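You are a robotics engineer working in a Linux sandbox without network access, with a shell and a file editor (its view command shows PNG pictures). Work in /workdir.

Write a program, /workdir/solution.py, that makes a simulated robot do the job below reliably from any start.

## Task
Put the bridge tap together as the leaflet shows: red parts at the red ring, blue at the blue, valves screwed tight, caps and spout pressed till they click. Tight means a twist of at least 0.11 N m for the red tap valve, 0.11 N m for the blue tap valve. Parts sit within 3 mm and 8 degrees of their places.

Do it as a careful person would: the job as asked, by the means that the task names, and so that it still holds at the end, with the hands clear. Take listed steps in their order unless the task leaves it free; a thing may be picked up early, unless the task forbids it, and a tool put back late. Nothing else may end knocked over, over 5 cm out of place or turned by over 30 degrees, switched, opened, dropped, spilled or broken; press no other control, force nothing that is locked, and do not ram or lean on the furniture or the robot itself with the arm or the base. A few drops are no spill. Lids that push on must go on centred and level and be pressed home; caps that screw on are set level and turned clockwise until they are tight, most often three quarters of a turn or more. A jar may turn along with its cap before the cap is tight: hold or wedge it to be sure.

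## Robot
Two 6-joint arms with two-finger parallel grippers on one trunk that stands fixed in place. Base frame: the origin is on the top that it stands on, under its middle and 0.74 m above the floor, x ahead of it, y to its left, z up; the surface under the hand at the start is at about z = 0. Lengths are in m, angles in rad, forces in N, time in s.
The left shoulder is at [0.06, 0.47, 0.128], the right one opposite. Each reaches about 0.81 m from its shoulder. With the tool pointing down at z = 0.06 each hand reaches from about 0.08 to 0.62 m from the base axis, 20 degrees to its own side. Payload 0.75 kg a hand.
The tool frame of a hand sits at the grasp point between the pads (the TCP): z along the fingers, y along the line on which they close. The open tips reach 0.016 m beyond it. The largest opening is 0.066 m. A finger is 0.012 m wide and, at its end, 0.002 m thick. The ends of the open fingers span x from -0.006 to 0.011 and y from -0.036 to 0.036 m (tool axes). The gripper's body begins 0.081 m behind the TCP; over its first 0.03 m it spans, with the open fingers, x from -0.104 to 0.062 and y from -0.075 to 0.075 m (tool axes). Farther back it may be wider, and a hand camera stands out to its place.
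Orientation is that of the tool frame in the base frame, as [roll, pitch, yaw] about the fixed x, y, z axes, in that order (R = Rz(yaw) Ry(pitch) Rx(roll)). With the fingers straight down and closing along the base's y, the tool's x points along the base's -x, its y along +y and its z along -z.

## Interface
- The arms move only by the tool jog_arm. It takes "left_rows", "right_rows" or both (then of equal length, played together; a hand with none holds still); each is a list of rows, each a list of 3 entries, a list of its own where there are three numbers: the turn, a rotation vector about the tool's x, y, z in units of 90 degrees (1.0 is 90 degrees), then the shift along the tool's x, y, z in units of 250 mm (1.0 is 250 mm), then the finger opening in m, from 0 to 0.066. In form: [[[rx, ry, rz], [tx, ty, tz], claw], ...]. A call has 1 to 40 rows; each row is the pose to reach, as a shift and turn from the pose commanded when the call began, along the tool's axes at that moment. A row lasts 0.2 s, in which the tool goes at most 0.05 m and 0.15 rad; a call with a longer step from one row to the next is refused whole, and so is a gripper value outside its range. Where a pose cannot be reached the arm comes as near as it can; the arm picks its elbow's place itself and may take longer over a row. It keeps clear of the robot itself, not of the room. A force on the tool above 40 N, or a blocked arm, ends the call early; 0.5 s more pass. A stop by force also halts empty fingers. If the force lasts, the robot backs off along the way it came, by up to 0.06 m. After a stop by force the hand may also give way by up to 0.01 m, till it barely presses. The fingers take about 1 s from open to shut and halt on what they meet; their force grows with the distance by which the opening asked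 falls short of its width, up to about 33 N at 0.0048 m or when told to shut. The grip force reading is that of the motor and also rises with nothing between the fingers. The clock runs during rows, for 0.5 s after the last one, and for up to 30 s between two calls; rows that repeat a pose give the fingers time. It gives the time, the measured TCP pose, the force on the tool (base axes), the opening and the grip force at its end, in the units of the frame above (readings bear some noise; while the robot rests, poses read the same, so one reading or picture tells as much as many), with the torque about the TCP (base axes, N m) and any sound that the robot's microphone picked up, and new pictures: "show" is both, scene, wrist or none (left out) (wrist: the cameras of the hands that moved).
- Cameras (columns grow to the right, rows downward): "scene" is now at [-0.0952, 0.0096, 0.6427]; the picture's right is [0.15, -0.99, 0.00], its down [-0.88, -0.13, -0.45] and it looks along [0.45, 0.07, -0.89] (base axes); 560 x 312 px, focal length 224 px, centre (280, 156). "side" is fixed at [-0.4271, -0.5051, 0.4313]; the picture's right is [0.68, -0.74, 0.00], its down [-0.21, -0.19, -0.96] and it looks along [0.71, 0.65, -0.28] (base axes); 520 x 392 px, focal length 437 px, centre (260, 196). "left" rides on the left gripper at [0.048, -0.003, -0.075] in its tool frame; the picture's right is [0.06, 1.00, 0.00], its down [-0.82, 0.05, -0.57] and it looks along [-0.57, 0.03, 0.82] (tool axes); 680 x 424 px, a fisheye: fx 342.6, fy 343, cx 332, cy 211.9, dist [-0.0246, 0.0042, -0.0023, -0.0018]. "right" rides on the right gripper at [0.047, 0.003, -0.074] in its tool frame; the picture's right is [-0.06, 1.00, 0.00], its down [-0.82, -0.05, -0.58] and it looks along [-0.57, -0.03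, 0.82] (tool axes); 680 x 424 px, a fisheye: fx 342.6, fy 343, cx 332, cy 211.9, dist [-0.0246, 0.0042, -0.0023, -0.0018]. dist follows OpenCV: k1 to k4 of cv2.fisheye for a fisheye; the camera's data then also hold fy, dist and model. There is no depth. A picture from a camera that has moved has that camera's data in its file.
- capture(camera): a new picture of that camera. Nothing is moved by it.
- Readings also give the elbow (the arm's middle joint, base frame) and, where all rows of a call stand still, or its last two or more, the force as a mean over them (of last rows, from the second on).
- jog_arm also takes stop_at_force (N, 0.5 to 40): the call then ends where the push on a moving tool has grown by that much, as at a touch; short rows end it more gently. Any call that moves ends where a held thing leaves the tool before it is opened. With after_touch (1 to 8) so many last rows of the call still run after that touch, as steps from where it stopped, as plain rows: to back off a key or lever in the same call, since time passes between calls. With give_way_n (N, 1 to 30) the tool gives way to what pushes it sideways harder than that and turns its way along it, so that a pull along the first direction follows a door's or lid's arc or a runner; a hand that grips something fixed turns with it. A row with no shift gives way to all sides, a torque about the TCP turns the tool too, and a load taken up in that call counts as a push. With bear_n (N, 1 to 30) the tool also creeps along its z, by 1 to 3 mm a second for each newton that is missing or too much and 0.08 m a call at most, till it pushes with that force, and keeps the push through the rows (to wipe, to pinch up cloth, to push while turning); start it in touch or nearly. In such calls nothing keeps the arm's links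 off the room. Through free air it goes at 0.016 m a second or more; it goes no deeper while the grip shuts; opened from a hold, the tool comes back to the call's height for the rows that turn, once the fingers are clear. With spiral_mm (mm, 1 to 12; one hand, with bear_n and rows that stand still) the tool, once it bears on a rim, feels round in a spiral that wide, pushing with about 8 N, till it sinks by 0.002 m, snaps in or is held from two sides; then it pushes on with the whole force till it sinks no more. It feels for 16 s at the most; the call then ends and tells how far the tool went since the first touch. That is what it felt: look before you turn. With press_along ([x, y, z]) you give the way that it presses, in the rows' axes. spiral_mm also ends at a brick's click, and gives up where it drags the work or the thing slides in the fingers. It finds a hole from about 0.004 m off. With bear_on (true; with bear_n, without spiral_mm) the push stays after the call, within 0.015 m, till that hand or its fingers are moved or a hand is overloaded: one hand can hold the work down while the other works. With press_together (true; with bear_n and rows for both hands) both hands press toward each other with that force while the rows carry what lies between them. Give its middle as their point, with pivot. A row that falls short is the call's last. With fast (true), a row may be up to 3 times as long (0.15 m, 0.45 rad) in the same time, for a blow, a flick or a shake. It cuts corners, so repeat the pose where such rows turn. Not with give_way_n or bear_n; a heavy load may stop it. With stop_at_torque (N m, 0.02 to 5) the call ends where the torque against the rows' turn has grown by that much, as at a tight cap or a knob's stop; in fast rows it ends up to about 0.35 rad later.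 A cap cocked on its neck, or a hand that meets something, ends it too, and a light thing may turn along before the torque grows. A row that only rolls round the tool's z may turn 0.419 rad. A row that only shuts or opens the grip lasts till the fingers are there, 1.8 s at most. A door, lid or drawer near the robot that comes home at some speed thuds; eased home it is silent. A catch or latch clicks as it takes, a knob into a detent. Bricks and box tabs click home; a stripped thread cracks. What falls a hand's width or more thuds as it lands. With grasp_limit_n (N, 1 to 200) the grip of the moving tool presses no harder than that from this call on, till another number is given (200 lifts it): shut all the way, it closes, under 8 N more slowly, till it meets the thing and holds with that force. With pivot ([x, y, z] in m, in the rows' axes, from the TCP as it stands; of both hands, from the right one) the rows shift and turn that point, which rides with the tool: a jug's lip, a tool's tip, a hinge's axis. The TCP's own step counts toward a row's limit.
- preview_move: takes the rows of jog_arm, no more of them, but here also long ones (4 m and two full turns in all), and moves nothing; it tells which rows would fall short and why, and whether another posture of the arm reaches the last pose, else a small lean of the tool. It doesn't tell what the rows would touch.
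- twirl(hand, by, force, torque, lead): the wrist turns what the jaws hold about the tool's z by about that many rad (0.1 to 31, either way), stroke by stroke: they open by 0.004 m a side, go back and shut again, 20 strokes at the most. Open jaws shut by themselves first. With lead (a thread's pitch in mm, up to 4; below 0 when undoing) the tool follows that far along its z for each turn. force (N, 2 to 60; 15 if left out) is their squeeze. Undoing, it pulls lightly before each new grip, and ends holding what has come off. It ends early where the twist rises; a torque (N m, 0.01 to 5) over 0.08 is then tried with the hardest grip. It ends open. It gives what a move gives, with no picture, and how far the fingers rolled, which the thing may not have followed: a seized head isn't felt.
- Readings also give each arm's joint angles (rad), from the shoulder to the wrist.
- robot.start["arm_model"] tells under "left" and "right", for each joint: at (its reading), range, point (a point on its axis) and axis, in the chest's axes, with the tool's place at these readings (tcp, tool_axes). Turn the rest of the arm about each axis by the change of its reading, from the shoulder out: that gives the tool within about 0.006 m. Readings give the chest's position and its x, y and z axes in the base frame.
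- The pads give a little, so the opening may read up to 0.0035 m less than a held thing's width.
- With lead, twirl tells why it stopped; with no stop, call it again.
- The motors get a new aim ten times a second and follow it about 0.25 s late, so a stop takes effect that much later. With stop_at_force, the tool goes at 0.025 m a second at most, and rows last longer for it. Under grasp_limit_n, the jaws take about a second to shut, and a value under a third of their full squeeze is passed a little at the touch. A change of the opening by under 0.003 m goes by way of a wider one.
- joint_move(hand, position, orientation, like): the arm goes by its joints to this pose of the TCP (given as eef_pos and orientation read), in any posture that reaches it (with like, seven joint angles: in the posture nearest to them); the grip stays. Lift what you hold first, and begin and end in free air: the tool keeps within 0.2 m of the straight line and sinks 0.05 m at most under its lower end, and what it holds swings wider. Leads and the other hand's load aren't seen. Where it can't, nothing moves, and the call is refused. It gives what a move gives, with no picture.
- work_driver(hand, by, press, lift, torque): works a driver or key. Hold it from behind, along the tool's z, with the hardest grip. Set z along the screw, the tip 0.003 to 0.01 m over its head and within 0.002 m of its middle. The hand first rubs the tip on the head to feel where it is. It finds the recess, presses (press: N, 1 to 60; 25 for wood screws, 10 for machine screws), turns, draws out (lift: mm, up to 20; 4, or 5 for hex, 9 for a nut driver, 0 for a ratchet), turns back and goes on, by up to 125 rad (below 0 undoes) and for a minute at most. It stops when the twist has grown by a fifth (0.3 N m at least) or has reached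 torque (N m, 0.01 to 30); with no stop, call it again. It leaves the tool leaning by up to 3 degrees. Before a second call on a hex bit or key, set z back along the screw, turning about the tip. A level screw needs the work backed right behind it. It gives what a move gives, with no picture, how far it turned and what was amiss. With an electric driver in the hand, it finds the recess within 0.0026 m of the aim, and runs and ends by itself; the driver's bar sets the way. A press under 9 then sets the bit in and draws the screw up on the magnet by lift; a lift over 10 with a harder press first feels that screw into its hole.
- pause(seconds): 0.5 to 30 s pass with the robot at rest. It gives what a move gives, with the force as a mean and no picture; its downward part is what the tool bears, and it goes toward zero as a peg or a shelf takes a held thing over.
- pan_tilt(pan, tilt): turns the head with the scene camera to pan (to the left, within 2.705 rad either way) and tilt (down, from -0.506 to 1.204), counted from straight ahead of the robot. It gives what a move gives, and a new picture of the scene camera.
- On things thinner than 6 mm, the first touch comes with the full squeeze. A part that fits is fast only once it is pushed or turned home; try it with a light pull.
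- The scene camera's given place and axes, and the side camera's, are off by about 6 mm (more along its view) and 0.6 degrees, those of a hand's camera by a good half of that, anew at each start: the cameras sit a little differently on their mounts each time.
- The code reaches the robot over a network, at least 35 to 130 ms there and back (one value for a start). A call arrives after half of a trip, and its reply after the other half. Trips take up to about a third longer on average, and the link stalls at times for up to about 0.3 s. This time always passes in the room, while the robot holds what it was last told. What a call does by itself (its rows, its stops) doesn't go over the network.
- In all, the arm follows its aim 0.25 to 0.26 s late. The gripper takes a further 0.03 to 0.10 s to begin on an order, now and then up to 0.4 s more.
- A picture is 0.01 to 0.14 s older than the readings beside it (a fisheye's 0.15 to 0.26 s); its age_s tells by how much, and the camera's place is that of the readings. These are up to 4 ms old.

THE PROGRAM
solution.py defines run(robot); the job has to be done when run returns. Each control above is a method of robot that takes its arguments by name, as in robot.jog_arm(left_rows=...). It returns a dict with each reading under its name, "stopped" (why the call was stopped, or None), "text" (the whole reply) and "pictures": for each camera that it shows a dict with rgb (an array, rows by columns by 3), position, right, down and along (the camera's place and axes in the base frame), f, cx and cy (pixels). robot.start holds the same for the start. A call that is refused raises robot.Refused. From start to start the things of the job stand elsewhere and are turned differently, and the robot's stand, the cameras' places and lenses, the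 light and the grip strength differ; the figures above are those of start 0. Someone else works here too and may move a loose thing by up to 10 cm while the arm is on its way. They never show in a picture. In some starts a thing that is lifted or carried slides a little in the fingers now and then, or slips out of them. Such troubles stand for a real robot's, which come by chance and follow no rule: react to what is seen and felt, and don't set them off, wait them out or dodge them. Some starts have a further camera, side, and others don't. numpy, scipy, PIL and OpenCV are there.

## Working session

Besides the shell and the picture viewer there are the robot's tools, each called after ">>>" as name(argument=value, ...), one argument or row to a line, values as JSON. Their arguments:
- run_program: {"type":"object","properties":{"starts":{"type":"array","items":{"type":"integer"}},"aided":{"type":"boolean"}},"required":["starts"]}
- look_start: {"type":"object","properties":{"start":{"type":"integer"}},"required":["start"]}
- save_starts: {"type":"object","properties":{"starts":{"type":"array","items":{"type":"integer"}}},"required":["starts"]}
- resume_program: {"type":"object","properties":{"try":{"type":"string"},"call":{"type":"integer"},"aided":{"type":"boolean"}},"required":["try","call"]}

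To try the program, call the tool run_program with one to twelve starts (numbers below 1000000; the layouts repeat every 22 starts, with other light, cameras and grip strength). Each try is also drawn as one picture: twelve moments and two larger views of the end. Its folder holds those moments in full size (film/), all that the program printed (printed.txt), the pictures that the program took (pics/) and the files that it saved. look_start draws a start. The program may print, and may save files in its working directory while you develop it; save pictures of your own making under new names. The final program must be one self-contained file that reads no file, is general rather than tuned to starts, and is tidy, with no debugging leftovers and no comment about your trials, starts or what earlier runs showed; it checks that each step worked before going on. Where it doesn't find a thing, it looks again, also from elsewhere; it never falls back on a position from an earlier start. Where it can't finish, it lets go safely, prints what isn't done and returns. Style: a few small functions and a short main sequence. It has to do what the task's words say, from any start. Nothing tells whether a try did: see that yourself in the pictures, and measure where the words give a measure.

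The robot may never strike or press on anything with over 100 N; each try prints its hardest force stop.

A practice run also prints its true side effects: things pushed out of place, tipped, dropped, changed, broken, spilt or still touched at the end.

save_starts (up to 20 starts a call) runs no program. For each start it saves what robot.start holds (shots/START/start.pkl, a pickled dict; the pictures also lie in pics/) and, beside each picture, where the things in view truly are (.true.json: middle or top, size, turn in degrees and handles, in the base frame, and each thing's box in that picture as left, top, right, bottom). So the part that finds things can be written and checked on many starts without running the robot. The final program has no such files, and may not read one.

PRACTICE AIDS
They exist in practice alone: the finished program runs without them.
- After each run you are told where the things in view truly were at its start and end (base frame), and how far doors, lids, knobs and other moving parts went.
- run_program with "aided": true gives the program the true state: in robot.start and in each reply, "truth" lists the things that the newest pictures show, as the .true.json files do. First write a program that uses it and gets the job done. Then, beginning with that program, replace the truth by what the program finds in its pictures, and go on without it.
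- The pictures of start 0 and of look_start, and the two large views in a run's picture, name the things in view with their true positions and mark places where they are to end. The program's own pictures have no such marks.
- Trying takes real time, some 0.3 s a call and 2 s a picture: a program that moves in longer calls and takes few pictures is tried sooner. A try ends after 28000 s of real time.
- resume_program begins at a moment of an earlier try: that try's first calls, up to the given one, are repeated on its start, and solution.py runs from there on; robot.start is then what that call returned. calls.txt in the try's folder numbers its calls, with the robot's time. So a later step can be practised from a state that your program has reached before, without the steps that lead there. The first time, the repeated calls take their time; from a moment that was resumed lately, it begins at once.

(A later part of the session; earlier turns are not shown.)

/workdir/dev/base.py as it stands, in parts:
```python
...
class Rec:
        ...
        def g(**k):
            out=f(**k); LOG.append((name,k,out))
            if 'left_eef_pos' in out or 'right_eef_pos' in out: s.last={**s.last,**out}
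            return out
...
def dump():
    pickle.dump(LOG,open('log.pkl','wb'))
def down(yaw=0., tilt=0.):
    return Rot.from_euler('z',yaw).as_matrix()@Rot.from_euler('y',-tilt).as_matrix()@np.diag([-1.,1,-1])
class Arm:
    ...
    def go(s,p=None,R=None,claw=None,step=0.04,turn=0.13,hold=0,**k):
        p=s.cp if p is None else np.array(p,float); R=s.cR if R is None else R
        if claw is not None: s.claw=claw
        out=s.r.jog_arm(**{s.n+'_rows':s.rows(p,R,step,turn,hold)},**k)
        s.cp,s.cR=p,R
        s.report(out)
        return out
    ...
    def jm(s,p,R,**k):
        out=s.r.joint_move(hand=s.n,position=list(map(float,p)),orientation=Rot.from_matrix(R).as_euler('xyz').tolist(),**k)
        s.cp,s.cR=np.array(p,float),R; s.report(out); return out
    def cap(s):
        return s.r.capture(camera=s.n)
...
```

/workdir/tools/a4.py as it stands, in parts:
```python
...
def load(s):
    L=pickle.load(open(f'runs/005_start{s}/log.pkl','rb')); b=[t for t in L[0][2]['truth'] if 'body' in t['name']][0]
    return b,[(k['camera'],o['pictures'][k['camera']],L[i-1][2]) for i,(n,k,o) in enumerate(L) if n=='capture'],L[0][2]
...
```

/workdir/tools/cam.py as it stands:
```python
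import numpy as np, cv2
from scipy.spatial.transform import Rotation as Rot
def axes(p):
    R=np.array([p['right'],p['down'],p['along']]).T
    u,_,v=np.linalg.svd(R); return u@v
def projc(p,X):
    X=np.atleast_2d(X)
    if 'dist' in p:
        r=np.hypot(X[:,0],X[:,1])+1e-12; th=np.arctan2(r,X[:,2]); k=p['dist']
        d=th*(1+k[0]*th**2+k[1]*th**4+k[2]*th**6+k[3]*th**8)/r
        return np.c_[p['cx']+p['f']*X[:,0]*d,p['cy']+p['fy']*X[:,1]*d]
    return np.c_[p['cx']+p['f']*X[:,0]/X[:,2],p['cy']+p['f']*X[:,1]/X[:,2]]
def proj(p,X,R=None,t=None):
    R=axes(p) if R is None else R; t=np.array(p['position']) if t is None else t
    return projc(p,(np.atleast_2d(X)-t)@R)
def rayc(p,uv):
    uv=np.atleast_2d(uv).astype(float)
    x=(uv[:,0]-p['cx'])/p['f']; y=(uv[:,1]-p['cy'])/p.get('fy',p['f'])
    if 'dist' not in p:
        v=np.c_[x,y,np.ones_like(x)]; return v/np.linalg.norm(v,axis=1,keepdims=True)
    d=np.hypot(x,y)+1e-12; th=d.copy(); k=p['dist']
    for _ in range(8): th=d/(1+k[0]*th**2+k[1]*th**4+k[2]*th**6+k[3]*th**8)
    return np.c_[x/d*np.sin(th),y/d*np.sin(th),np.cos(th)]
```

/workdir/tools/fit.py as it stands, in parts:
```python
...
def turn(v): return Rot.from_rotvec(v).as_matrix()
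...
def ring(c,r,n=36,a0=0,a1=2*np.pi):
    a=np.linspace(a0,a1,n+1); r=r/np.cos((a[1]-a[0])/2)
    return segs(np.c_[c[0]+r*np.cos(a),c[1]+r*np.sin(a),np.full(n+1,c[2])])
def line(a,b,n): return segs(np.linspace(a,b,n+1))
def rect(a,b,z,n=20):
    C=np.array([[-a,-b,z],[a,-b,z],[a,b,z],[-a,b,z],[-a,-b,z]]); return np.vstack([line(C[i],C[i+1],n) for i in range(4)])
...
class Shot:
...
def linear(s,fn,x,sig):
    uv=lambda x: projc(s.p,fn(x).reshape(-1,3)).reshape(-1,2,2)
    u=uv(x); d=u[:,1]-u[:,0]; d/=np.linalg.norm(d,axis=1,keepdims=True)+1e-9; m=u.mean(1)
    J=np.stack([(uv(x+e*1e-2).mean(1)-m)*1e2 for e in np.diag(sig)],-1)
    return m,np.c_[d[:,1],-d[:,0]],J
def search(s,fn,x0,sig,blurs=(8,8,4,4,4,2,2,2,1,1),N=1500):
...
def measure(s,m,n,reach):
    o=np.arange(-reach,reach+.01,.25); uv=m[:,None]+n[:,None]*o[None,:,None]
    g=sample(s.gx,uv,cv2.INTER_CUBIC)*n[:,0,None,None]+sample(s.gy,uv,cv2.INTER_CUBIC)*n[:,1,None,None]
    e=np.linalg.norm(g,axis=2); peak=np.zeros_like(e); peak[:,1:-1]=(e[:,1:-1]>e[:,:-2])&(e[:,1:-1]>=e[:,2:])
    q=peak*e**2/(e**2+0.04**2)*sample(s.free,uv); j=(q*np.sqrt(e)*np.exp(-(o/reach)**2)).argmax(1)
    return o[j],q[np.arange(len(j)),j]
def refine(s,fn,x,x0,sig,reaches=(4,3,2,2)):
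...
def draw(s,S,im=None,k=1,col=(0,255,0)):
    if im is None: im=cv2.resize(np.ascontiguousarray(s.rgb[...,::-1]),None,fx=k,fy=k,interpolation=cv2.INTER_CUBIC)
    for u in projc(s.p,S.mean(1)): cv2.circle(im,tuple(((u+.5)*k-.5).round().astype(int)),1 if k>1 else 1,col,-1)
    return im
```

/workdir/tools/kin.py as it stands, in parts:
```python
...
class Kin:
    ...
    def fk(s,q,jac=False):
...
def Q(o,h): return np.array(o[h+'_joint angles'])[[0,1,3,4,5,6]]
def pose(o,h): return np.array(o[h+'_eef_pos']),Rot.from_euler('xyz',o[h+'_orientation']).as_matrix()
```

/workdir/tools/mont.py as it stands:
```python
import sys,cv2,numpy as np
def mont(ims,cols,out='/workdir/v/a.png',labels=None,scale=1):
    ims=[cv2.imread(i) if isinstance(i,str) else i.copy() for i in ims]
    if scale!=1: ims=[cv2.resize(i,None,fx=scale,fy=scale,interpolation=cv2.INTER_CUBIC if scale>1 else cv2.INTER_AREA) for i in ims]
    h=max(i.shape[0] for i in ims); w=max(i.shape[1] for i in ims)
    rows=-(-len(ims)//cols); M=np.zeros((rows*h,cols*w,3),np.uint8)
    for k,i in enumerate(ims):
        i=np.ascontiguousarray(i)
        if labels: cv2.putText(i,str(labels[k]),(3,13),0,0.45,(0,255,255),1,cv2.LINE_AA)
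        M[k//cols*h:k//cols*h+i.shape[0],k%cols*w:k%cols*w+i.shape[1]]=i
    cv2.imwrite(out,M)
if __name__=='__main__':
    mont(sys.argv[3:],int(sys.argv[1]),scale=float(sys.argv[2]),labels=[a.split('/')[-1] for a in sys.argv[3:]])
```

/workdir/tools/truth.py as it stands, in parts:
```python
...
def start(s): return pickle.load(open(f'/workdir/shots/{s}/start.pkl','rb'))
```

View /workdir/v/a.png

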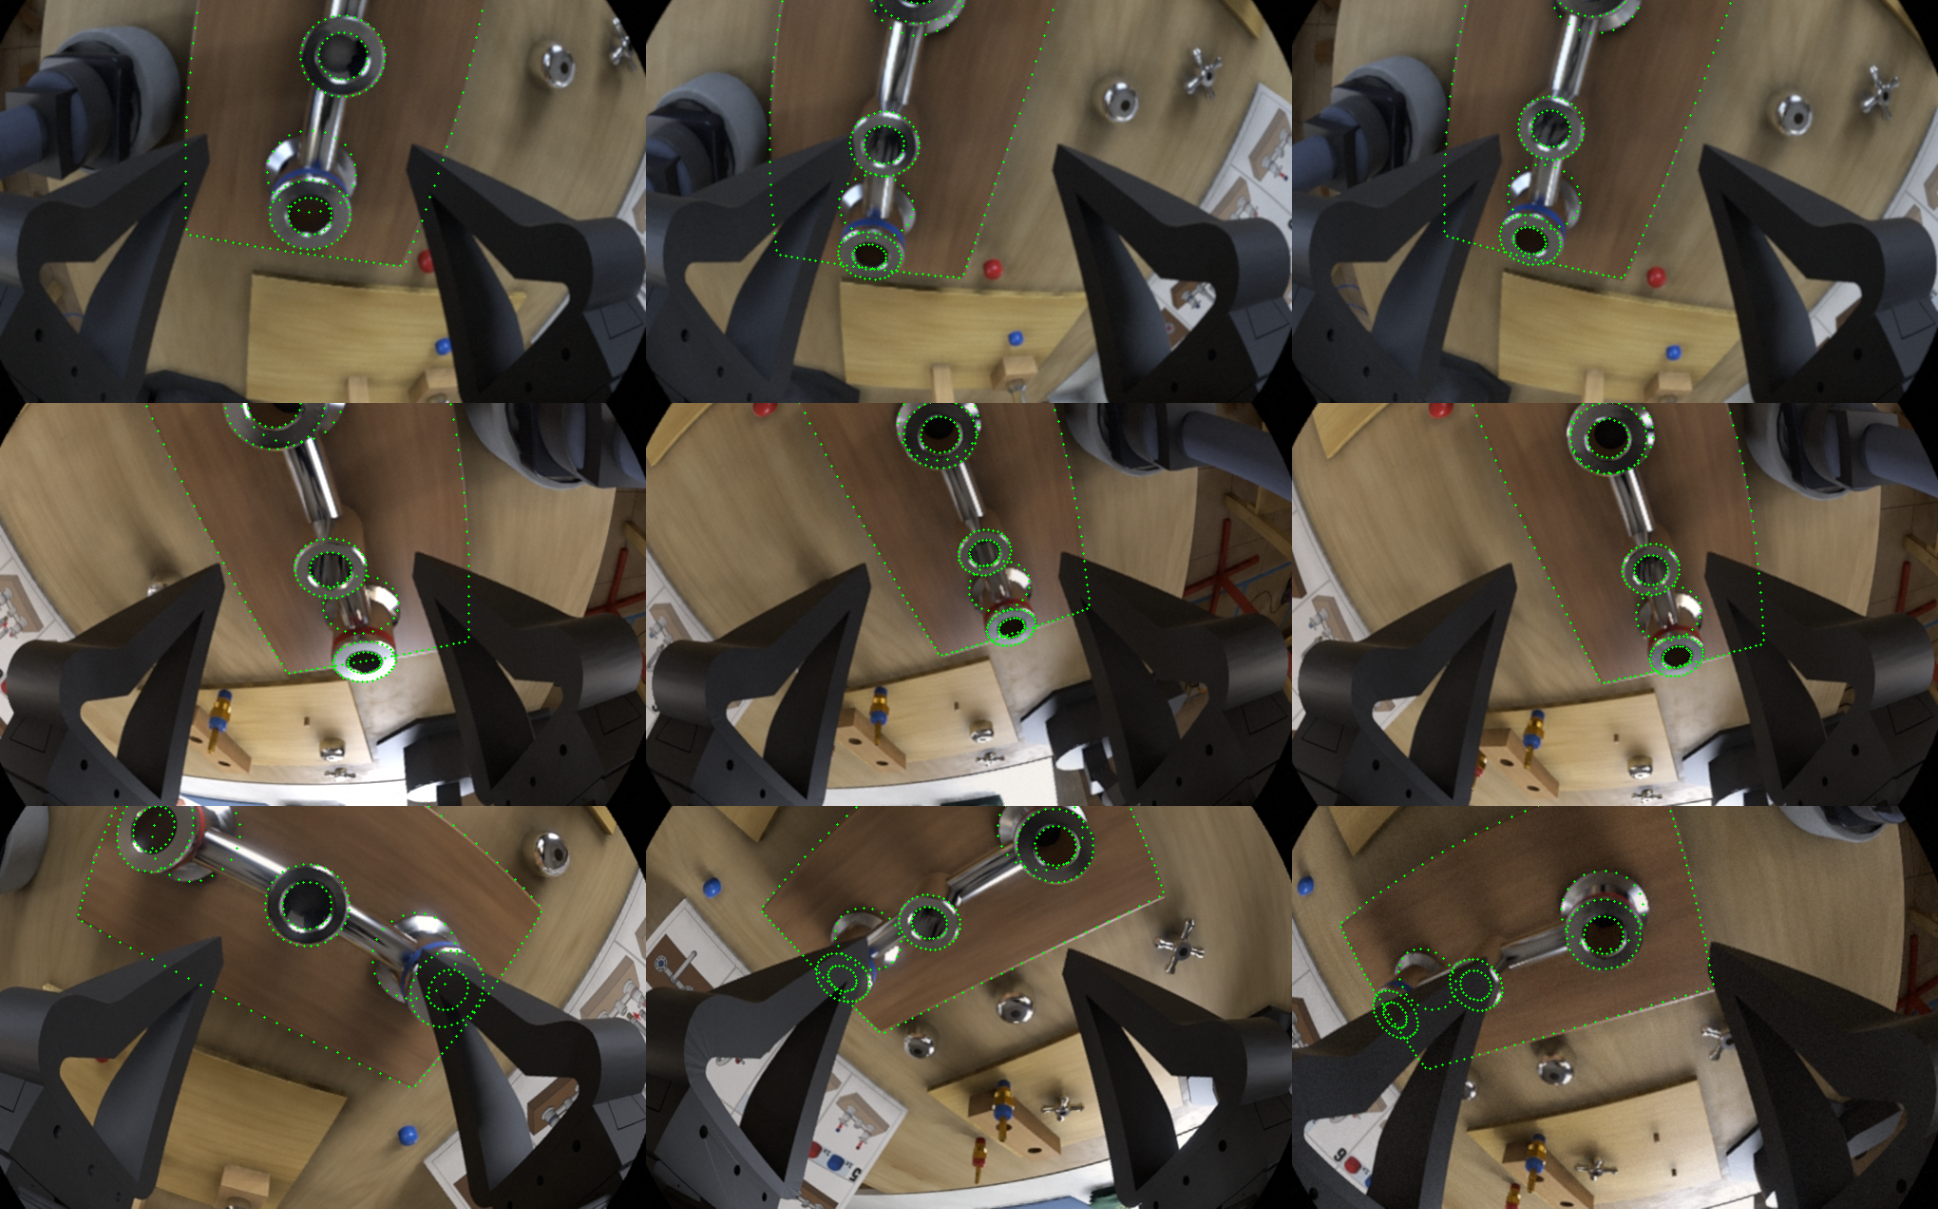

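```bash
cd /workdir; cat > tools/a5.py <<'E'
import sys,pickle,time; sys.path.insert(0,'/workdir/tools')
from a4 import *
names='sp zo ro zi ri | zco rco zci rci | zb zf rf a b | zr1 zr2 rr'
G=np.array([72.5,85,19.5,86,10, 93.5,15.7,94,9, 35,37,27,135,80, 80,74,20.3])*1e-3
def body(G,eye):
    S=[rect(G[12],G[13],G[9],30)]
    for x in(-G[0],G[0]):
        a=np.arctan2(eye[1],eye[0]-np.sign(x)*.0725)
        S+=[ring([x,0,G[1]],G[2]),ring([x,0,G[3]],G[4],24),ring([x,0,G[10]],G[11],16,a-1.7,a+1.7),ring([x,0,G[14]],G[16],10,a-1.2,a+1.2),ring([x,0,G[15]],G[16],10,a-1.2,a+1.2)]
    return np.vstack(S+[ring([0,0,G[5]],G[6]),ring([0,0,G[7]],G[8],24)])
def mk(sh,b,tcp,G):
    Rb=turn([0,0,np.radians(b['yaw'])]); c=np.array([*b['centre'][:2],0])
    W=body(G,(sh.t-c)@Rb)@Rb.T+c
    return lambda x:((W-tcp-x[3:6])@turn(x[:3])+tcp-sh.t)@sh.R
if __name__=='__main__':
    V=[]
    for s in (0,22,1,3):
        b,v,st=load(s); V+=[(s,b)+i for i in v]
    X=[]
    for s,b,h,p,o in V:
        sh=Shot(p); fn=mk(sh,b,pose(o,h)[0],G); X.append(search(sh,fn,np.zeros(6),sig)[0])
    for it in range(5):
        HH=np.zeros((len(G),)*2); gg=np.zeros(len(G)); out=[]
        for i,(s,b,h,p,o) in enumerate(V):
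            sh=Shot(p); tcp=pose(o,h)[0]; X[i],q,C=refine(sh,mk(sh,b,tcp,G),X[i],np.zeros(6),sig*3)
            out.append((s,h,{k:v for k,v in o.items() if k!='pictures'},X[i],q,C))
            if q<0.4: continue
            m,n,J=linear(sh,lambda y:mk(sh,b,tcp,y[6:])(y[:6]),np.r_[X[i],G],np.r_[sig,np.full(len(G),1e-3)]); A=np.einsum('ni,nip->np',n,J); d,w=measure(sh,m,n,4 if it<2 else 3); w=w/(1+(d/2)**2)
            H=A.T@(A*w[:,None]); g=A.T@(w*d); K=H[6:,:6]@np.linalg.inv(H[:6,:6]); HH+=H[6:,6:]-K@H[:6,6:]; gg+=g[6:]-K@g[:6]
        P=np.ones(len(G)); P[[7,12]]=1e9
        G=G+np.linalg.solve(HH+np.diag(P),gg)*1e-3*1.2; print(names,'\n',G*1e3,np.mean([o[4] for o in out]))
    pickle.dump(out,open('v/err.pkl','wb'))
    for s,h,o,x,q,C in out:
        if s in(0,): print(s,h,Q(o,h),'rot',np.degrees(x[:3]),'pos',x[3:]*1e3,'q %.2f'%q)
E
time python3 tools/a5.py
```

```text
sp zo ro zi ri | zco rco zci rci | zb zf rf a b | zr1 zr2 rr 
 [ 73.73  85.53  19.86  86.17  10.15  94.3   15.76  94.     9.17  36.83  37.46  27.25 135.    79.81  78.43  75.    20.26] 0.47986861577945106
sp zo ro zi ri | zco rco zci rci | zb zf rf a b | zr1 zr2 rr 
 [ 74.46  85.75  20.06  86.22  10.23  94.41  15.89  94.     9.29  38.03  38.32  27.34 135.    79.76  77.05  76.85  20.27] 0.5290028016734415
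sp zo ro zi ri | zco rco zci rci | zb zf rf a b | zr1 zr2 rr 
 [ 74.72  86.    20.1   86.31  10.26  94.45  15.96  94.     9.31  38.53  39.42  27.34 135.    79.76  77.07  77.08  20.33] 0.5667559160959164
sp zo ro zi ri | zco rco zci rci | zb zf rf a b | zr1 zr2 rr 
 [ 74.8   86.08  20.1   86.33  10.27  94.45  15.98  94.     9.32  38.65  41.    27.3  135.    79.77  77.09  77.09  20.35] 0.57284397467319
sp zo ro zi ri | zco rco zci rci | zb zf rf a b | zr1 zr2 rr 
 [ 74.85  86.12  20.11  86.34  10.27  94.44  16.    94.     9.33  38.74  42.88  27.24 135.    79.78  77.09  77.09  20.36] 0.5781413862198058
0 left [ 1.37  0.45  1.26  0.08  1.55 -0.04] rot [ 1.16 -4.88  0.05] pos [6.4  0.44 3.38] q 0.55
0 left [ 1.41  0.35  1.25 -0.13  1.63 -0.64] rot [ 0.68 -4.33  0.47] pos [ 7.68 -3.8   7.33] q 0.54
0 left [ 1.42  0.45  1.23 -0.01  1.57 -1.4 ] rot [ 0.77 -4.69 -0.07] pos [ 5.55 -3.69  4.55] q 0.51
0 left [ 1.36  0.28  1.52  0.02  1.43 -2.12] rot [ 1.54 -3.75 -0.48] pos [ 6.12 -4.58  4.43] q 0.56
0 left [ 1.36  0.27  1.36  0.03  1.6  -2.81] rot [ 0.87 -3.75  0.11] pos [ 4.9 -2.6  4.9] q 0.49
0 left [ 1.41  0.38  1.22 -0.04  1.56 -1.39] rot [ 0.83 -4.47  0.23] pos [ 5.77 -3.89  5.82] q 0.52
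0 left [ 1.34  0.22  1.54 -0.04  1.42  0.02] rot [ 1.13 -5.18  0.19] pos [6.4  0.   5.65] q 0.49
0 left [1.37 0.25 1.38 0.04 1.47 0.67] rot [ 1.78 -4.13  0.45] pos [ 6.33 -0.07  4.12] q 0.56
0 left [ 1.37  0.1   1.73 -0.12  1.4   1.49] rot [ 1.37 -5.05 -0.48] pos [ 4.53 -0.49  6.54] q 0.51
0 left [ 1.44  0.1   1.61 -0.09  1.38  2.16] rot [ 1.59 -3.78 -0.1 ] pos [ 4.72 -1.91  4.86] q 0.53
0 left [1.38 0.21 1.49 0.04 1.41 2.77] rot [ 1.91 -3.92  0.02] pos [ 3.4  -1.91  2.87] q 0.49
0 left [1.27 0.21 1.61 0.09 1.41 1.34] rot [ 2.42 -4.12 -0.7 ] pos [4.42 1.52 3.93] q 0.57
0 left [ 1.27  0.27  1.45  0.1   1.5  -0.05] rot [ 1.76 -5.17  0.2 ] pos [6.21 1.4  3.02] q 0.55
0 left [ 1.36  0.44  1.18  0.07  1.57 -0.02] rot [ 1.25 -5.02  0.82] pos [5.55 0.04 3.5 ] q 0.56
0 left [ 1.3   0.15  1.53  0.08  1.42 -0.05] rot [ 1.49 -4.88  0.34] pos [6.49 0.8  3.66] q 0.49
0 left [ 1.32  0.04  1.68 -0.06  1.42  0.04] rot [ 1.45 -5.34  0.23] pos [ 6.2  -0.63  6.25] q 0.48
0 left [ 1.31  0.44  1.16  0.1   1.57 -0.04] rot [ 1.46 -5.12  0.74] pos [4.92 1.14 3.43] q 0.59
0 left [ 1.38  0.09  1.8  -0.12  1.32  0.09] rot [ 0.58 -4.95 -0.82] pos [ 7.66 -1.18  6.62] q 0.47
0 right [ 1.43  0.49  1.18 -0.09  1.4   0.04] rot [ 1.38  0.09 -0.87] pos [-7.98 -2.71  8.12] q 0.60
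0 right [1.4  0.38 1.33 0.01 1.45 0.69] rot [ 1.52  0.05 -1.02] pos [-11.67   0.85   8.13] q 0.67
0 right [1.36 0.38 1.28 0.05 1.43 1.37] rot [ 2.    0.24 -0.78] pos [-12.78   4.66   8.5 ] q 0.60
0 right [ 1.42  0.35  1.32 -0.07  1.41  2.13] rot [ 2.1   0.19 -0.64] pos [-12.38  10.49   8.69] q 0.62
0 right [ 1.43  0.47  1.21 -0.02  1.5   2.81] rot [ 2.26 -0.16 -0.82] pos [-7.3  13.51  7.89] q 0.63
0 right [ 1.42  0.46  1.08 -0.08  1.67  1.43] rot [ 2.21  0.18 -0.68] pos [-13.91   5.37   6.87] q 0.61
0 right [ 1.33  0.41  1.15  0.08  1.53 -0.03] rot [ 1.    0.02 -1.2 ] pos [-6.67 -2.29  9.22] q 0.59
0 right [ 1.43  0.36  1.29 -0.07  1.46 -0.66] rot [ 1.43  0.36 -1.  ] pos [-1.94 -0.79  9.19] q 0.58
0 right [ 1.4   0.35  1.4  -0.07  1.38 -1.36] rot [ 1.58 -0.5  -0.75] pos [1.24 2.98 8.55] q 0.63
0 right [ 1.38  0.72  0.77  0.05  1.67 -2.11] rot [ 2.48 -0.66 -1.32] pos [2.13 7.49 7.66] q 0.60
0 right [ 1.42  0.44  1.15 -0.07  1.47 -2.77] rot [ 2.6  -0.42 -0.5 ] pos [-2.92 11.33 11.53] q 0.56
0 right [ 1.39  0.6   0.92  0.07  1.66 -1.43] rot [ 2.23  0.06 -1.11] pos [2.93 2.16 8.2 ] q 0.59
0 right [ 1.38  0.55  0.96 -0.04  1.69  0.01] rot [ 1.37 -0.25 -0.9 ] pos [-8.01 -1.64  8.48] q 0.54
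0 right [ 1.38  0.33  1.39 -0.08  1.36  0.05] rot [ 1.42 -0.02 -0.84] pos [-7.84 -1.93  8.29] q 0.57
0 right [ 1.4   0.51  1.1  -0.05  1.47  0.02] rot [ 1.38  0.   -0.94] pos [-7.74 -2.59  8.02] q 0.61
0 right [ 1.47  0.79  0.65 -0.12  1.73  0.02] rot [ 1.69  0.06 -0.67] pos [-7.91 -2.37  8.11] q 0.57
0 right [ 1.31  0.45  1.15  0.13  1.54 -0.05] rot [ 0.97  0.11 -1.24] pos [-5.64 -1.72 10.84] q 0.57
0 right [ 1.38  0.55  0.89  0.06  1.72 -0.01] rot [ 1.14  0.04 -1.16] pos [-8.64 -1.29  9.14] q 0.55
real	1m12.077s
user	1m42.806s
sys	0m1.847s
```

```bash
cd /workdir; cat > tools/a6.py <<'E'
import sys,pickle,time; sys.path.insert(0,'/workdir/tools')
from fit import *; from kin import *; from truth import start
from scipy.optimize import least_squares
np.set_printoptions(precision=2,suppress=True,linewidth=190)
out=pickle.load(open('v/err.pkl','rb'))
for s in (0,22,1,3):
  for h in ('left','right'):
    K=Kin(start(s)['arm_model'][h]); D=[d for d in out if d[0]==s and d[1]==h and d[4]>0.45]
    A=[];Y=[]
    for d in D:
        p,R,J=K.fk(Q(d[2],h),True); M=np.zeros((6,6)); M[:3,:3]=R; M[3:,3:]=R
        A.append(np.hstack([J,M,np.eye(6)[:,:3]])); Y.append(np.r_[d[3][3:],d[3][:3]])
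    A=np.array(A);Y=np.array(Y); W=np.array([1,1,1,.1,.1,.1])*1e3
    for nm,sg in (('joint+cam',np.r_[[.05]*6,[.005]*3,[.01]*3,[.0005]*3]),('+base',np.r_[[.05]*6,[.005]*3,[.01]*3,[.02]*3])):
        r=least_squares(lambda x:np.r_[((A@x-Y)*W).ravel(),x/sg*.7],np.zeros(15)); e=A@r.x-Y
        print(s,h,nm,len(D),'dq',np.degrees(r.x[:6]),'cam',r.x[6:9]*1e3,np.degrees(r.x[9:12]),'base',r.x[12:]*1e3,'rms',e.std(0)[:3]*1e3,np.degrees(e.std(0)[3:]))
E
python3 tools/a6.py
```

```text
0 left joint+cam 18 dq [ 1.43  0.53 -0.9  -4.49  0.71  2.03] cam [ 1.01  1.73 -3.85] [-0.51 -0.26 -0.08] base [-0.07 -0.9   0.21] rms [0.75 0.64 0.6 ] [0.26 0.33 0.23]
0 left +base 18 dq [ 0.97 -0.06  0.12 -4.56  0.37  1.6 ] cam [ 0.88  1.68 -0.87] [-0.5  -0.29 -0.06] base [-2.81 -5.14  4.05] rms [0.58 0.58 0.46] [0.25 0.33 0.22]
0 right joint+cam 18 dq [ 0.64 -0.37 -0.07  0.28 -1.37  1.51] cam [ 7.81  0.17 -5.17] [0.01 0.43 0.06] base [-0.2  -0.41 -0.01] rms [0.61 0.53 0.8 ] [0.26 0.23 0.17]
0 right +base 18 dq [ 0.04  0.19 -0.39  0.27 -1.68  0.93] cam [ 7.71  0.16 -4.73] [-0.    0.46  0.04] base [-5.8  -2.05  3.59] rms [0.59 0.46 0.77] [0.25 0.24 0.16]
22 left joint+cam 18 dq [ 1.41  0.55 -0.99 -4.61  0.77  2.22] cam [-1.85 -3.57  0.45] [ 0.03  0.31 -0.09] base [ 0.01 -0.65  0.16] rms [0.59 0.59 0.57] [0.31 0.23 0.21]
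22 left +base 18 dq [ 1.21  0.12 -0.16 -4.65  0.45  2.04] cam [-1.89 -3.61  2.32] [ 0.03  0.29 -0.08] base [-0.93 -3.61  3.03] rms [0.48 0.57 0.49] [0.3  0.23 0.2 ]
22 right joint+cam 18 dq [ 0.71 -0.49  0.12  0.12 -1.55  1.19] cam [-4.11  2.75  3.2 ] [-0.3   0.68  0.05] base [-0.15 -0.15 -0.07] rms [0.41 0.54 0.73] [0.28 0.24 0.18]
22 right +base 18 dq [ 0.18 -0.39 -0.2   0.11 -1.36  0.67] cam [-4.23  2.75  2.33] [-0.31  0.69  0.03] base [-4.77  0.06 -1.77] rms [0.35 0.5  0.75] [0.27 0.23 0.18]
1 left joint+cam 18 dq [-0.23  0.62 -1.02 -0.72  2.36 -3.87] cam [ 2.25  0.15 -8.68] [ 0.13 -0.12  0.15] base [ 0.52 -0.45  0.21] rms [0.38 0.65 0.3 ] [0.2  0.18 0.14]
1 left +base 18 dq [ 0.75  0.12 -0.48 -0.73  2.41 -2.93] cam [ 2.21 -0.01 -5.65] [ 0.15 -0.14  0.12] base [9.94 1.14 1.3 ] rms [0.33 0.24 0.34] [0.17 0.2  0.14]
1 right joint+cam 18 dq [ 0.97  0.56 -0.62 -2.72  0.23  0.01] cam [ 2.55 -1.02  1.22] [-0.17 -0.2   0.  ] base [ 0.07  0.49 -0.03] rms [0.3  0.3  0.58] [0.21 0.17 0.13]
1 right +base 18 dq [ 0.38 -0.08  0.09 -2.74  0.21 -0.55] cam [ 2.53 -0.94  1.22] [-0.18 -0.22 -0.02] base [-3.09  5.32 -1.81] rms [0.26 0.23 0.4 ] [0.2  0.19 0.13]
3 left joint+cam 18 dq [ 0.89  1.39 -1.81 -3.82  2.26 -1.05] cam [ 0.58 -1.82 -5.73] [0.19 0.17 0.04] base [ 0.48 -0.64  0.1 ] rms [0.48 0.74 0.73] [0.34 0.25 0.16]
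3 left +base 18 dq [ 0.75  0.44 -0.67 -3.84  2.13 -1.19] cam [ 0.69 -1.81 -5.25] [0.19 0.15 0.05] base [ 1.33 -5.16 -1.42] rms [0.3  0.68 0.67] [0.34 0.25 0.15]
3 right joint+cam 17 dq [ 1.02  0.56 -0.15 -1.74 -1.87  2.21] cam [-1.68  2.69  1.52] [-0.4  -0.32  0.09] base [-0.17 -0.59 -0.21] rms [0.87 0.71 2.27] [0.55 0.19 0.17]
3 right +base 17 dq [ 1.27  1.69 -1.92 -1.75 -1.31  2.43] cam [-1.8   2.76 -2.53] [-0.4  -0.29  0.1 ] base [ 0.88 -4.8  -2.83] rms [0.85 0.61 2.24] [0.54 0.19 0.17]
```

```bash
cd /workdir; python3 - <<'E'
s=open('dev/base.py').read()
s=s.replace("LOG=[]","LOG=[]\nOUT=open('out.txt','w')\nimport builtins\ndef print(*a,**k): builtins.print(*a,file=OUT,flush=True,**k)")
open('dev/base.py','w').write(s)
E
cat > dev/e4.py <<'E'
def main(r):
    L,Rr=Arm(r,'left'),Arm(r,'right')
    L.jm([0.2,0.25,0.12],down(0,-0.35)); Rr.jm([0.22,-0.25,0.25],down(0,0)); Rr.go([0.19,-0.25,0.08],down(0,-0.35))
    for w in (66,55,45,36,28,20,10,0):
        for A in (L,Rr): A.go(claw=w/1000,hold=3,show='wrist')
    L.go([0.25,0.2,0.25],down(0),claw=0.066); Rr.go([0.2,-0.25,0.25],down(0),claw=0.066)
    Rr.go([0.3,-0.06,0.2],down(0))
    L.go([0.3,0.1,0.22],down(-1.57,0.9),show='wrist',hold=2)
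    Rr.go(R=down(0.5)); L.cap()
    Rr.go(R=down(1.57)); L.cap()
    Rr.go(claw=0.02,hold=5); L.cap()
    L.go([0.3,0.13,0.25],down(-1.57,0.9))
    Rr.go([0.3,-0.1,0.15],down(0)); L.cap()
    Rr.go(R=down(1.57)); L.cap()
    for d in (0,0.002,0.01,0.03):
        o=Rr.jm(Rr.cp+[0,0,d],Rr.cR)
    print(o['text'])
E
cat dev/base.py tools/kin.py dev/e4.py > solution.py
```

```text
(no output)
```

>>> run_program(
  starts=[4],
  aided=true,
)

```text
start 4: the program ran to its end; ended at 55 s after 38 calls; force stops 0; side effects: none; picture: runs/006_start4/film.png
truly, at the start (base frame, m): bridge tap body middle [0.275, -0.027, 0.047], turned -140.0 degrees; valve shroud middle [0.347, 0.3, 0.022], turned 61.0 degrees; cross head middle [0.514, 0.408, 0.01], turned 90.0 degrees; valve shroud middle [0.34, 0.187, 0.022], turned -15.0 degrees; cross head middle [0.163, 0.266, 0.014], turned -65.0 degrees; red tap valve middle [0.45, 0.255, 0.05], turned 88.0 degrees; red index cap middle [0.262, -0.218, 0.017], turned -66.0 degrees; blue tap valve middle [0.504, 0.214, 0.041], turned 36.0 degrees; blue index cap middle [0.36, -0.306, 0.017], turned 68.0 degrees; swan neck spout middle [0.338, -0.372, 0.102], turned -86.0 degrees; bridge tap parts board middle [0.325, 0.275, 0.021], turned -90.0 degrees; bridge tap leaflet middle [0.614, -0.061, 0.133], turned -81.0 degrees; bridge tap parts board middle [0.294, -0.334, 0.05], turned -86.0 degrees
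truly, at the end (base frame, m): bridge tap body middle [0.275, -0.027, 0.047], turned -140.0 degrees; valve shroud middle [0.347, 0.3, 0.022], turned 61.0 degrees; cross head middle [0.514, 0.408, 0.01], turned 90.0 degrees; valve shroud middle [0.34, 0.187, 0.022], turned -15.0 degrees; cross head middle [0.163, 0.266, 0.014], turned -65.0 degrees; red tap valve middle [0.45, 0.255, 0.05], turned 88.0 degrees; red index cap middle [0.262, -0.218, 0.017], turned -66.0 degrees; blue tap valve middle [0.504, 0.214, 0.041], turned 36.0 degrees; blue index cap middle [0.36, -0.306, 0.017], turned 68.0 degrees; swan neck spout middle [0.338, -0.372, 0.102], turned -86.0 degrees; bridge tap parts board middle [0.325, 0.275, 0.021], turned -90.0 degrees; bridge tap parts board middle [0.294, -0.334, 0.05], turned -86.0 degrees; bridge tap leaflet middle [0.614, -0.061, 0.133], turned -81.0 degrees
```

```bash
cd /workdir; tail -28 runs/006_start4/out.txt | cut -c1-150 | head -8; tail -5 runs/006_start4/out.txt; grep -o " w .*" runs/006_start4/out.txt | head -20 | tr '\n' ';'; cd runs/006_start4/pics; ls *left.png | tr '\n' ' '; F=($(ls *_left.png)); python3 /workdir/tools/mont.py 3 0.95 ${F[1]} ${F[4]} ${F[6]} ${F[7]} ${F[8]} ${F[9]} ${F[11]} ${F[13]} ${F[14]}
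```

```text
28 right t 44.2 cmd [ 0.3  -0.06  0.2 ] err mm [-0.7 -1.5 -6.8] deg [-0.97  0.61 -0.14] F [-7.2, -11.7, -4.7] T [0.12, -0.19, -0.01] w 0.0202 0.1 None
30 left t 45.2 cmd [0.3  0.13 0.25] err mm [ -1.5   0.  -14.6] deg [ 1.13  1.41 -0.26] F [1.5, -3.6, -5.5] T [-0.17, -0.08, 0.21] w 0.066 0.1 None
31 right t 48.3 cmd [ 0.3  -0.1   0.15] err mm [ -0.8   0.9 -12.7] deg [-1.47  0.8   0.45] F [9.2, 14.3, 1.2] T [-0.19, 0.16, -0.01] w 0.0202 0.3 None
33 right t 51.5 cmd [ 0.3  -0.1   0.15] err mm [ -1.1  -0.4 -12.9] deg [-1.6   0.89  0.02] F [2.8, 3.3, -2.6] T [0.21, -0.13, -0.03] w 0.0202 0.1 None
35 right t 52.4 cmd [ 0.3  -0.1   0.15] err mm [ -1.1  -0.4 -12.8] deg [-1.6   0.89  0.02] F [1.4, 3.5, -2.7] T [0.24, -0.07, -0.03] w 0.0202 0.1 None
36 right t 53.1 cmd [ 0.3   -0.1    0.152] err mm [ -1.6  -1.6 -14.7] deg [-1.89  1.12  0.02] F [0.6, 1.9, -4.3] T [0.22, -0.12, -0.08] w 0.0202 0.1 N
37 right t 53.9 cmd [ 0.3   -0.1    0.162] err mm [ -2.   -2.4 -18.5] deg [-2.29  1.41  0.12] F [-0.2, 0.7, -5.6] T [0.21, -0.13, -0.02] w 0.0202 0.1 
38 right t 54.8 cmd [ 0.3   -0.1    0.192] err mm [ -1.3  -0.5 -17.8] deg [-2.18  1.29  0.12] F [-0.4, -1.1, -5.5] T [0.21, -0.09, 0.0] w 0.0202 0.0 N
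right_joint angles: [0.998, 0.314, 0.0, 1.326, -0.002, 1.546, -0.576]
right_elbow: [0.141, -0.3439, 0.3949]
chest position: [-0.0001, -0.0, 0.1279]
chest axes: [[1.0, 0.0, 0.0], [0.0, 1.0, 0.0], [0.0, 0.0, 1.0]]
head pan, tilt: [-0.166, 1.014]
 w 0.066 0.0 None; w 0.066 0.1 None; w 0.066 0.0 None; w 0.066 0.0 None; w 0.066 0.0 None; w 0.055 0.2 None; w 0.055 0.2 None; w 0.045 0.0 None; w 0.045 0.0 None; w 0.036 0.1 None; w 0.036 0.1 None; w 0.028 0.0 None; w 0.028 0.1 None; w 0.02 0.0 None; w 0.02 0.1 None; w 0.01 0.1 None; w 0.01 0.0 None; w 0.0 25.5 None; w 0.0 25.9 None; w 0.066 0.2 None;000_left.png 004_left.png 007_left.png 009_left.png 012_left.png 014_left.png 017_left.png 019_left.png 022_left.png 028_left.png 031_left.png 033_left.png 036_left.png 039_left.png 042_left.png 
```

View /workdir/v/a.png

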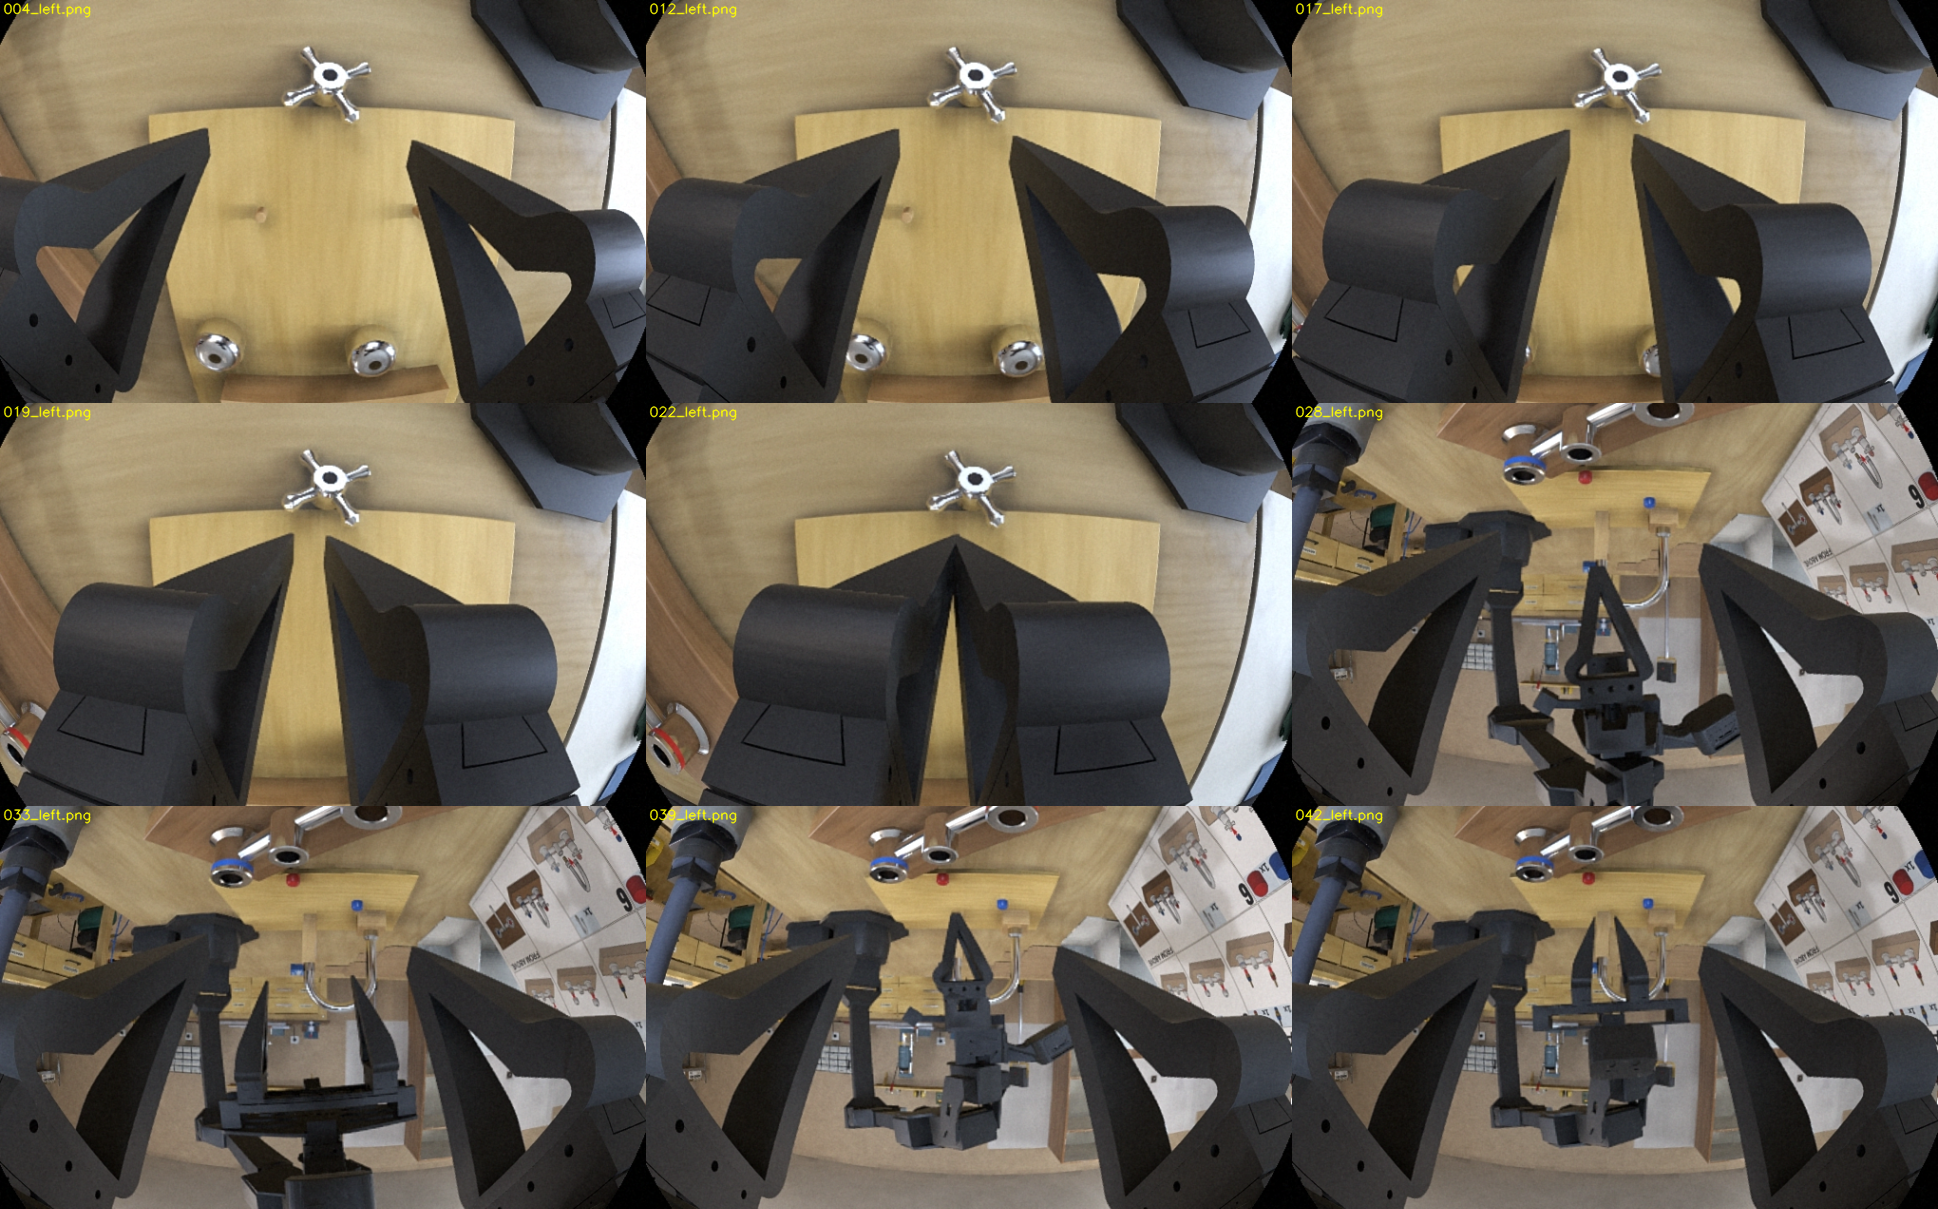

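```bash
cd /workdir; cat > tools/a7.py <<'E'
import sys,pickle,time; sys.path.insert(0,'/workdir/tools')
from fit import *; from kin import *; from mont import *; from truth import start
np.set_printoptions(precision=2,suppress=True,linewidth=190)
def mount(p,o,h):
    t,R=pose(o,h); return R.T@(np.array(p['position'])-t),R.T@axes(p)
L=pickle.load(open('runs/006_start4/log.pkl','rb'))
V=[]
for n,k,o in L[4:20]:
    for h,p in o['pictures'].items(): V.append((4,h,p,o))
p,o=V[0][2:]; t,R=mount(p,o,'left'); print(t,Rot.from_matrix(R).as_rotvec(),mount(*V[1][2:],'right'))
pairs=[((60,181),(545,202)),((207,129),(413,141)),((210,157),(407,166)),((137,378),(461,395)),((140,207),(470,222)),((95,248),(513,270)),((48,247),(560,272)),((37,268),(571,293)),((78,320),(524,345))]
P=[]
for a,b in pairs:
    d=rayc(p,np.array([a,b])/0.95)@R.T; m=np.array([1,-1,1]); s=np.linalg.lstsq(np.c_[d[0]*m,-d[1]],t-t*m,rcond=None)[0]; P.append(t+d[1]*s[1]-[0,.033,0])
P=np.array(P); print(P*1e3)
E=[(0,1,14),(1,2,6),(2,3,20),(4,5,6),(5,6,5),(7,8,6)]
def fingers(P,w):
    S=np.vstack([line(P[a]+(P[b]-P[a])*.08,P[b]-(P[b]-P[a])*.08,n) for a,b,n in E])+[0,w/2,0]
    return np.vstack([S,S*[1,-1,1]])
V=V[:4]+[(s,h,start(s)['pictures'][h],start(s)) for s in range(40) for h in('left','right')]
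sig=np.array([.007]*3+[.004]*3); X=[None]*len(V)
for it in range(6):
    HH=np.zeros((P.size,)*2); gg=np.zeros(P.size); qs=[]; ims=[]
    for i,(s,h,p,o) in enumerate(V):
        sh=Shot(p,1); t,R=mount(p,o,h); w=o[h+'_grip_width']
        f=lambda y:(fingers(y[6:].reshape(-1,3),w)-t-y[3:6])@turn(y[:3])@R
        fn=lambda x:f(np.r_[x,P.ravel()])
        if it in(0,2): X[i]=search(sh,fn,np.zeros(6),sig)[0]
        X[i],q,C=refine(sh,fn,X[i],np.zeros(6),sig); qs.append(q)
        if it==5 and i in(0,3,10,21): ims.append(draw(sh,fn(X[i])))
        if q<.5: continue
        m,n,J=linear(sh,f,np.r_[X[i],P.ravel()],np.r_[sig,np.full(P.size,1e-3)]); A=np.einsum('ni,nip->np',n,J); d,wt=measure(sh,m,n,3); wt=wt/(1+(d/1.5)**2)/4
        H=A.T@(A*wt[:,None]); g=A.T@(wt*d); H[:6,:6]+=np.eye(6); g[:6]-=X[i]/sig; K=H[6:,:6]@np.linalg.inv(H[:6,:6]); HH+=H[6:,6:]-K@H[:6,6:]; gg+=g[6:]-K@g[:6]
    print(np.mean(qs),np.min(qs),np.mean(X[4:],0)*1e3,np.std(X[4:],0)*1e3)
    if it<5: P=P+np.linalg.solve(HH+np.eye(P.size)*.3,gg).reshape(-1,3)*1e-3
print(P*1e3)
for v,x,q in zip(V,X,qs):
    if v[0] in(0,22,1,3,4): print(v[0],v[1],x[3:]*1e3,np.degrees(x[:3]),q)
mont(ims,2)
E
time python3 tools/a7.py
```

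```text
[ 0.05 -0.   -0.08] [-0.49 -0.46  1.46] (array([ 0.05,  0.  , -0.08]), array([[-0.06, -0.82, -0.57],
       [ 1.  , -0.05, -0.03],
       [-0.  , -0.58,  0.82]]))
[[ 132.55 -180.94 -207.35]
 [ -45.42   44.05  141.34]
 [ -75.05   49.02  156.26]
 [ -82.76   36.31  -32.35]
 [-170.72  166.88  206.58]
 [ -58.11   74.28   20.96]
 [ -56.17  106.93   14.97]
 [ -36.71   79.28  -14.88]
 [ -12.63   18.75  -46.22]]
0.45008523378006365 0.20964050207412574 [-0.39  0.83  0.29 -1.83  0.03  4.45] [7.24 3.23 3.05 5.52 4.33 6.2 ]
0.45637003574010543 0.1894363976518379 [-0.22  1.15  0.22  0.35  0.02  1.94] [7.12 3.33 2.92 5.54 4.43 6.21]
0.47592596084228944 0.1916110935197825 [-0.69  0.73  0.44  1.18 -0.03  1.7 ] [7.19 2.74 3.17 5.48 4.38 6.84]
0.48229917225651003 0.19397756147442896 [-0.71  0.48  0.39  1.06 -0.04  1.54] [7.13 2.97 3.26 5.48 4.41 6.77]
0.489903043027081 0.20200588325370797 [-0.74  0.59  0.34  1.02 -0.05  1.41] [6.94 3.21 3.24 5.49 4.49 6.75]
0.494899828818773 0.21279679257775794 [-0.66  0.32  0.37  0.75 -0.04  1.76] [6.72 3.03 3.28 5.54 4.5  6.8 ]
[[ 133.84 -180.62 -207.43]
 [ -44.14   44.56  140.56]
 [ -71.57   48.15  151.02]
 [ -90.81   42.25  -32.14]
 [-170.68  164.95  207.52]
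 [ -54.81   75.47   16.  ]
 [ -53.97  106.26   11.01]
 [ -34.7    81.51  -17.73]
 [ -20.24   18.21  -49.93]]
4 left [ 1.45  1.32 -4.42] [ 0.22  0.04 -0.15] 0.6389080117198233
4 right [  5.96   3.03 -10.19] [-0.39  0.02 -0.09] 0.4542015669364602
4 left [11.74  1.65 -5.05] [-0.28  0.33 -0.12] 0.21279679257775794
4 right [ 2.86 -3.13 -6.12] [ 0.19  0.06 -0.03] 0.23911192882531024
0 left [ 4.38  0.39 -2.09] [-0.17  0.22  0.14] 0.5386333190167585
0 right [17.66  2.34 -8.43] [-0.26  0.33  0.04] 0.32550736787582074
1 left [  7.42  -2.99 -10.55] [0.14 0.13 0.18] 0.47964567545924175
1 right [7.26 1.35 2.73] [-0.31  0.26  0.08] 0.48959668129249445
3 left [ 4.03 -4.44 -6.55] [ 0.55 -0.04 -0.02] 0.46047887223424594
3 right [-2.73  6.96 10.13] [-0.24  0.05 -0.34] 0.30463833123264533
4 left [ 2.11  1.8  -4.83] [ 0.23  0.07 -0.2 ] 0.63088015213511
4 right [  5.45   2.97 -10.25] [-0.45  0.06 -0.09] 0.4433654827904189
22 left [-1.49 -8.68  5.02] [0.8  0.14 0.26] 0.4544046831578733
22 right [-4.9   7.39  8.39] [-0.59  0.05 -0.09] 0.327479550550916
real	0m44.668s
user	1m11.175s
sys	0m0.656s
```

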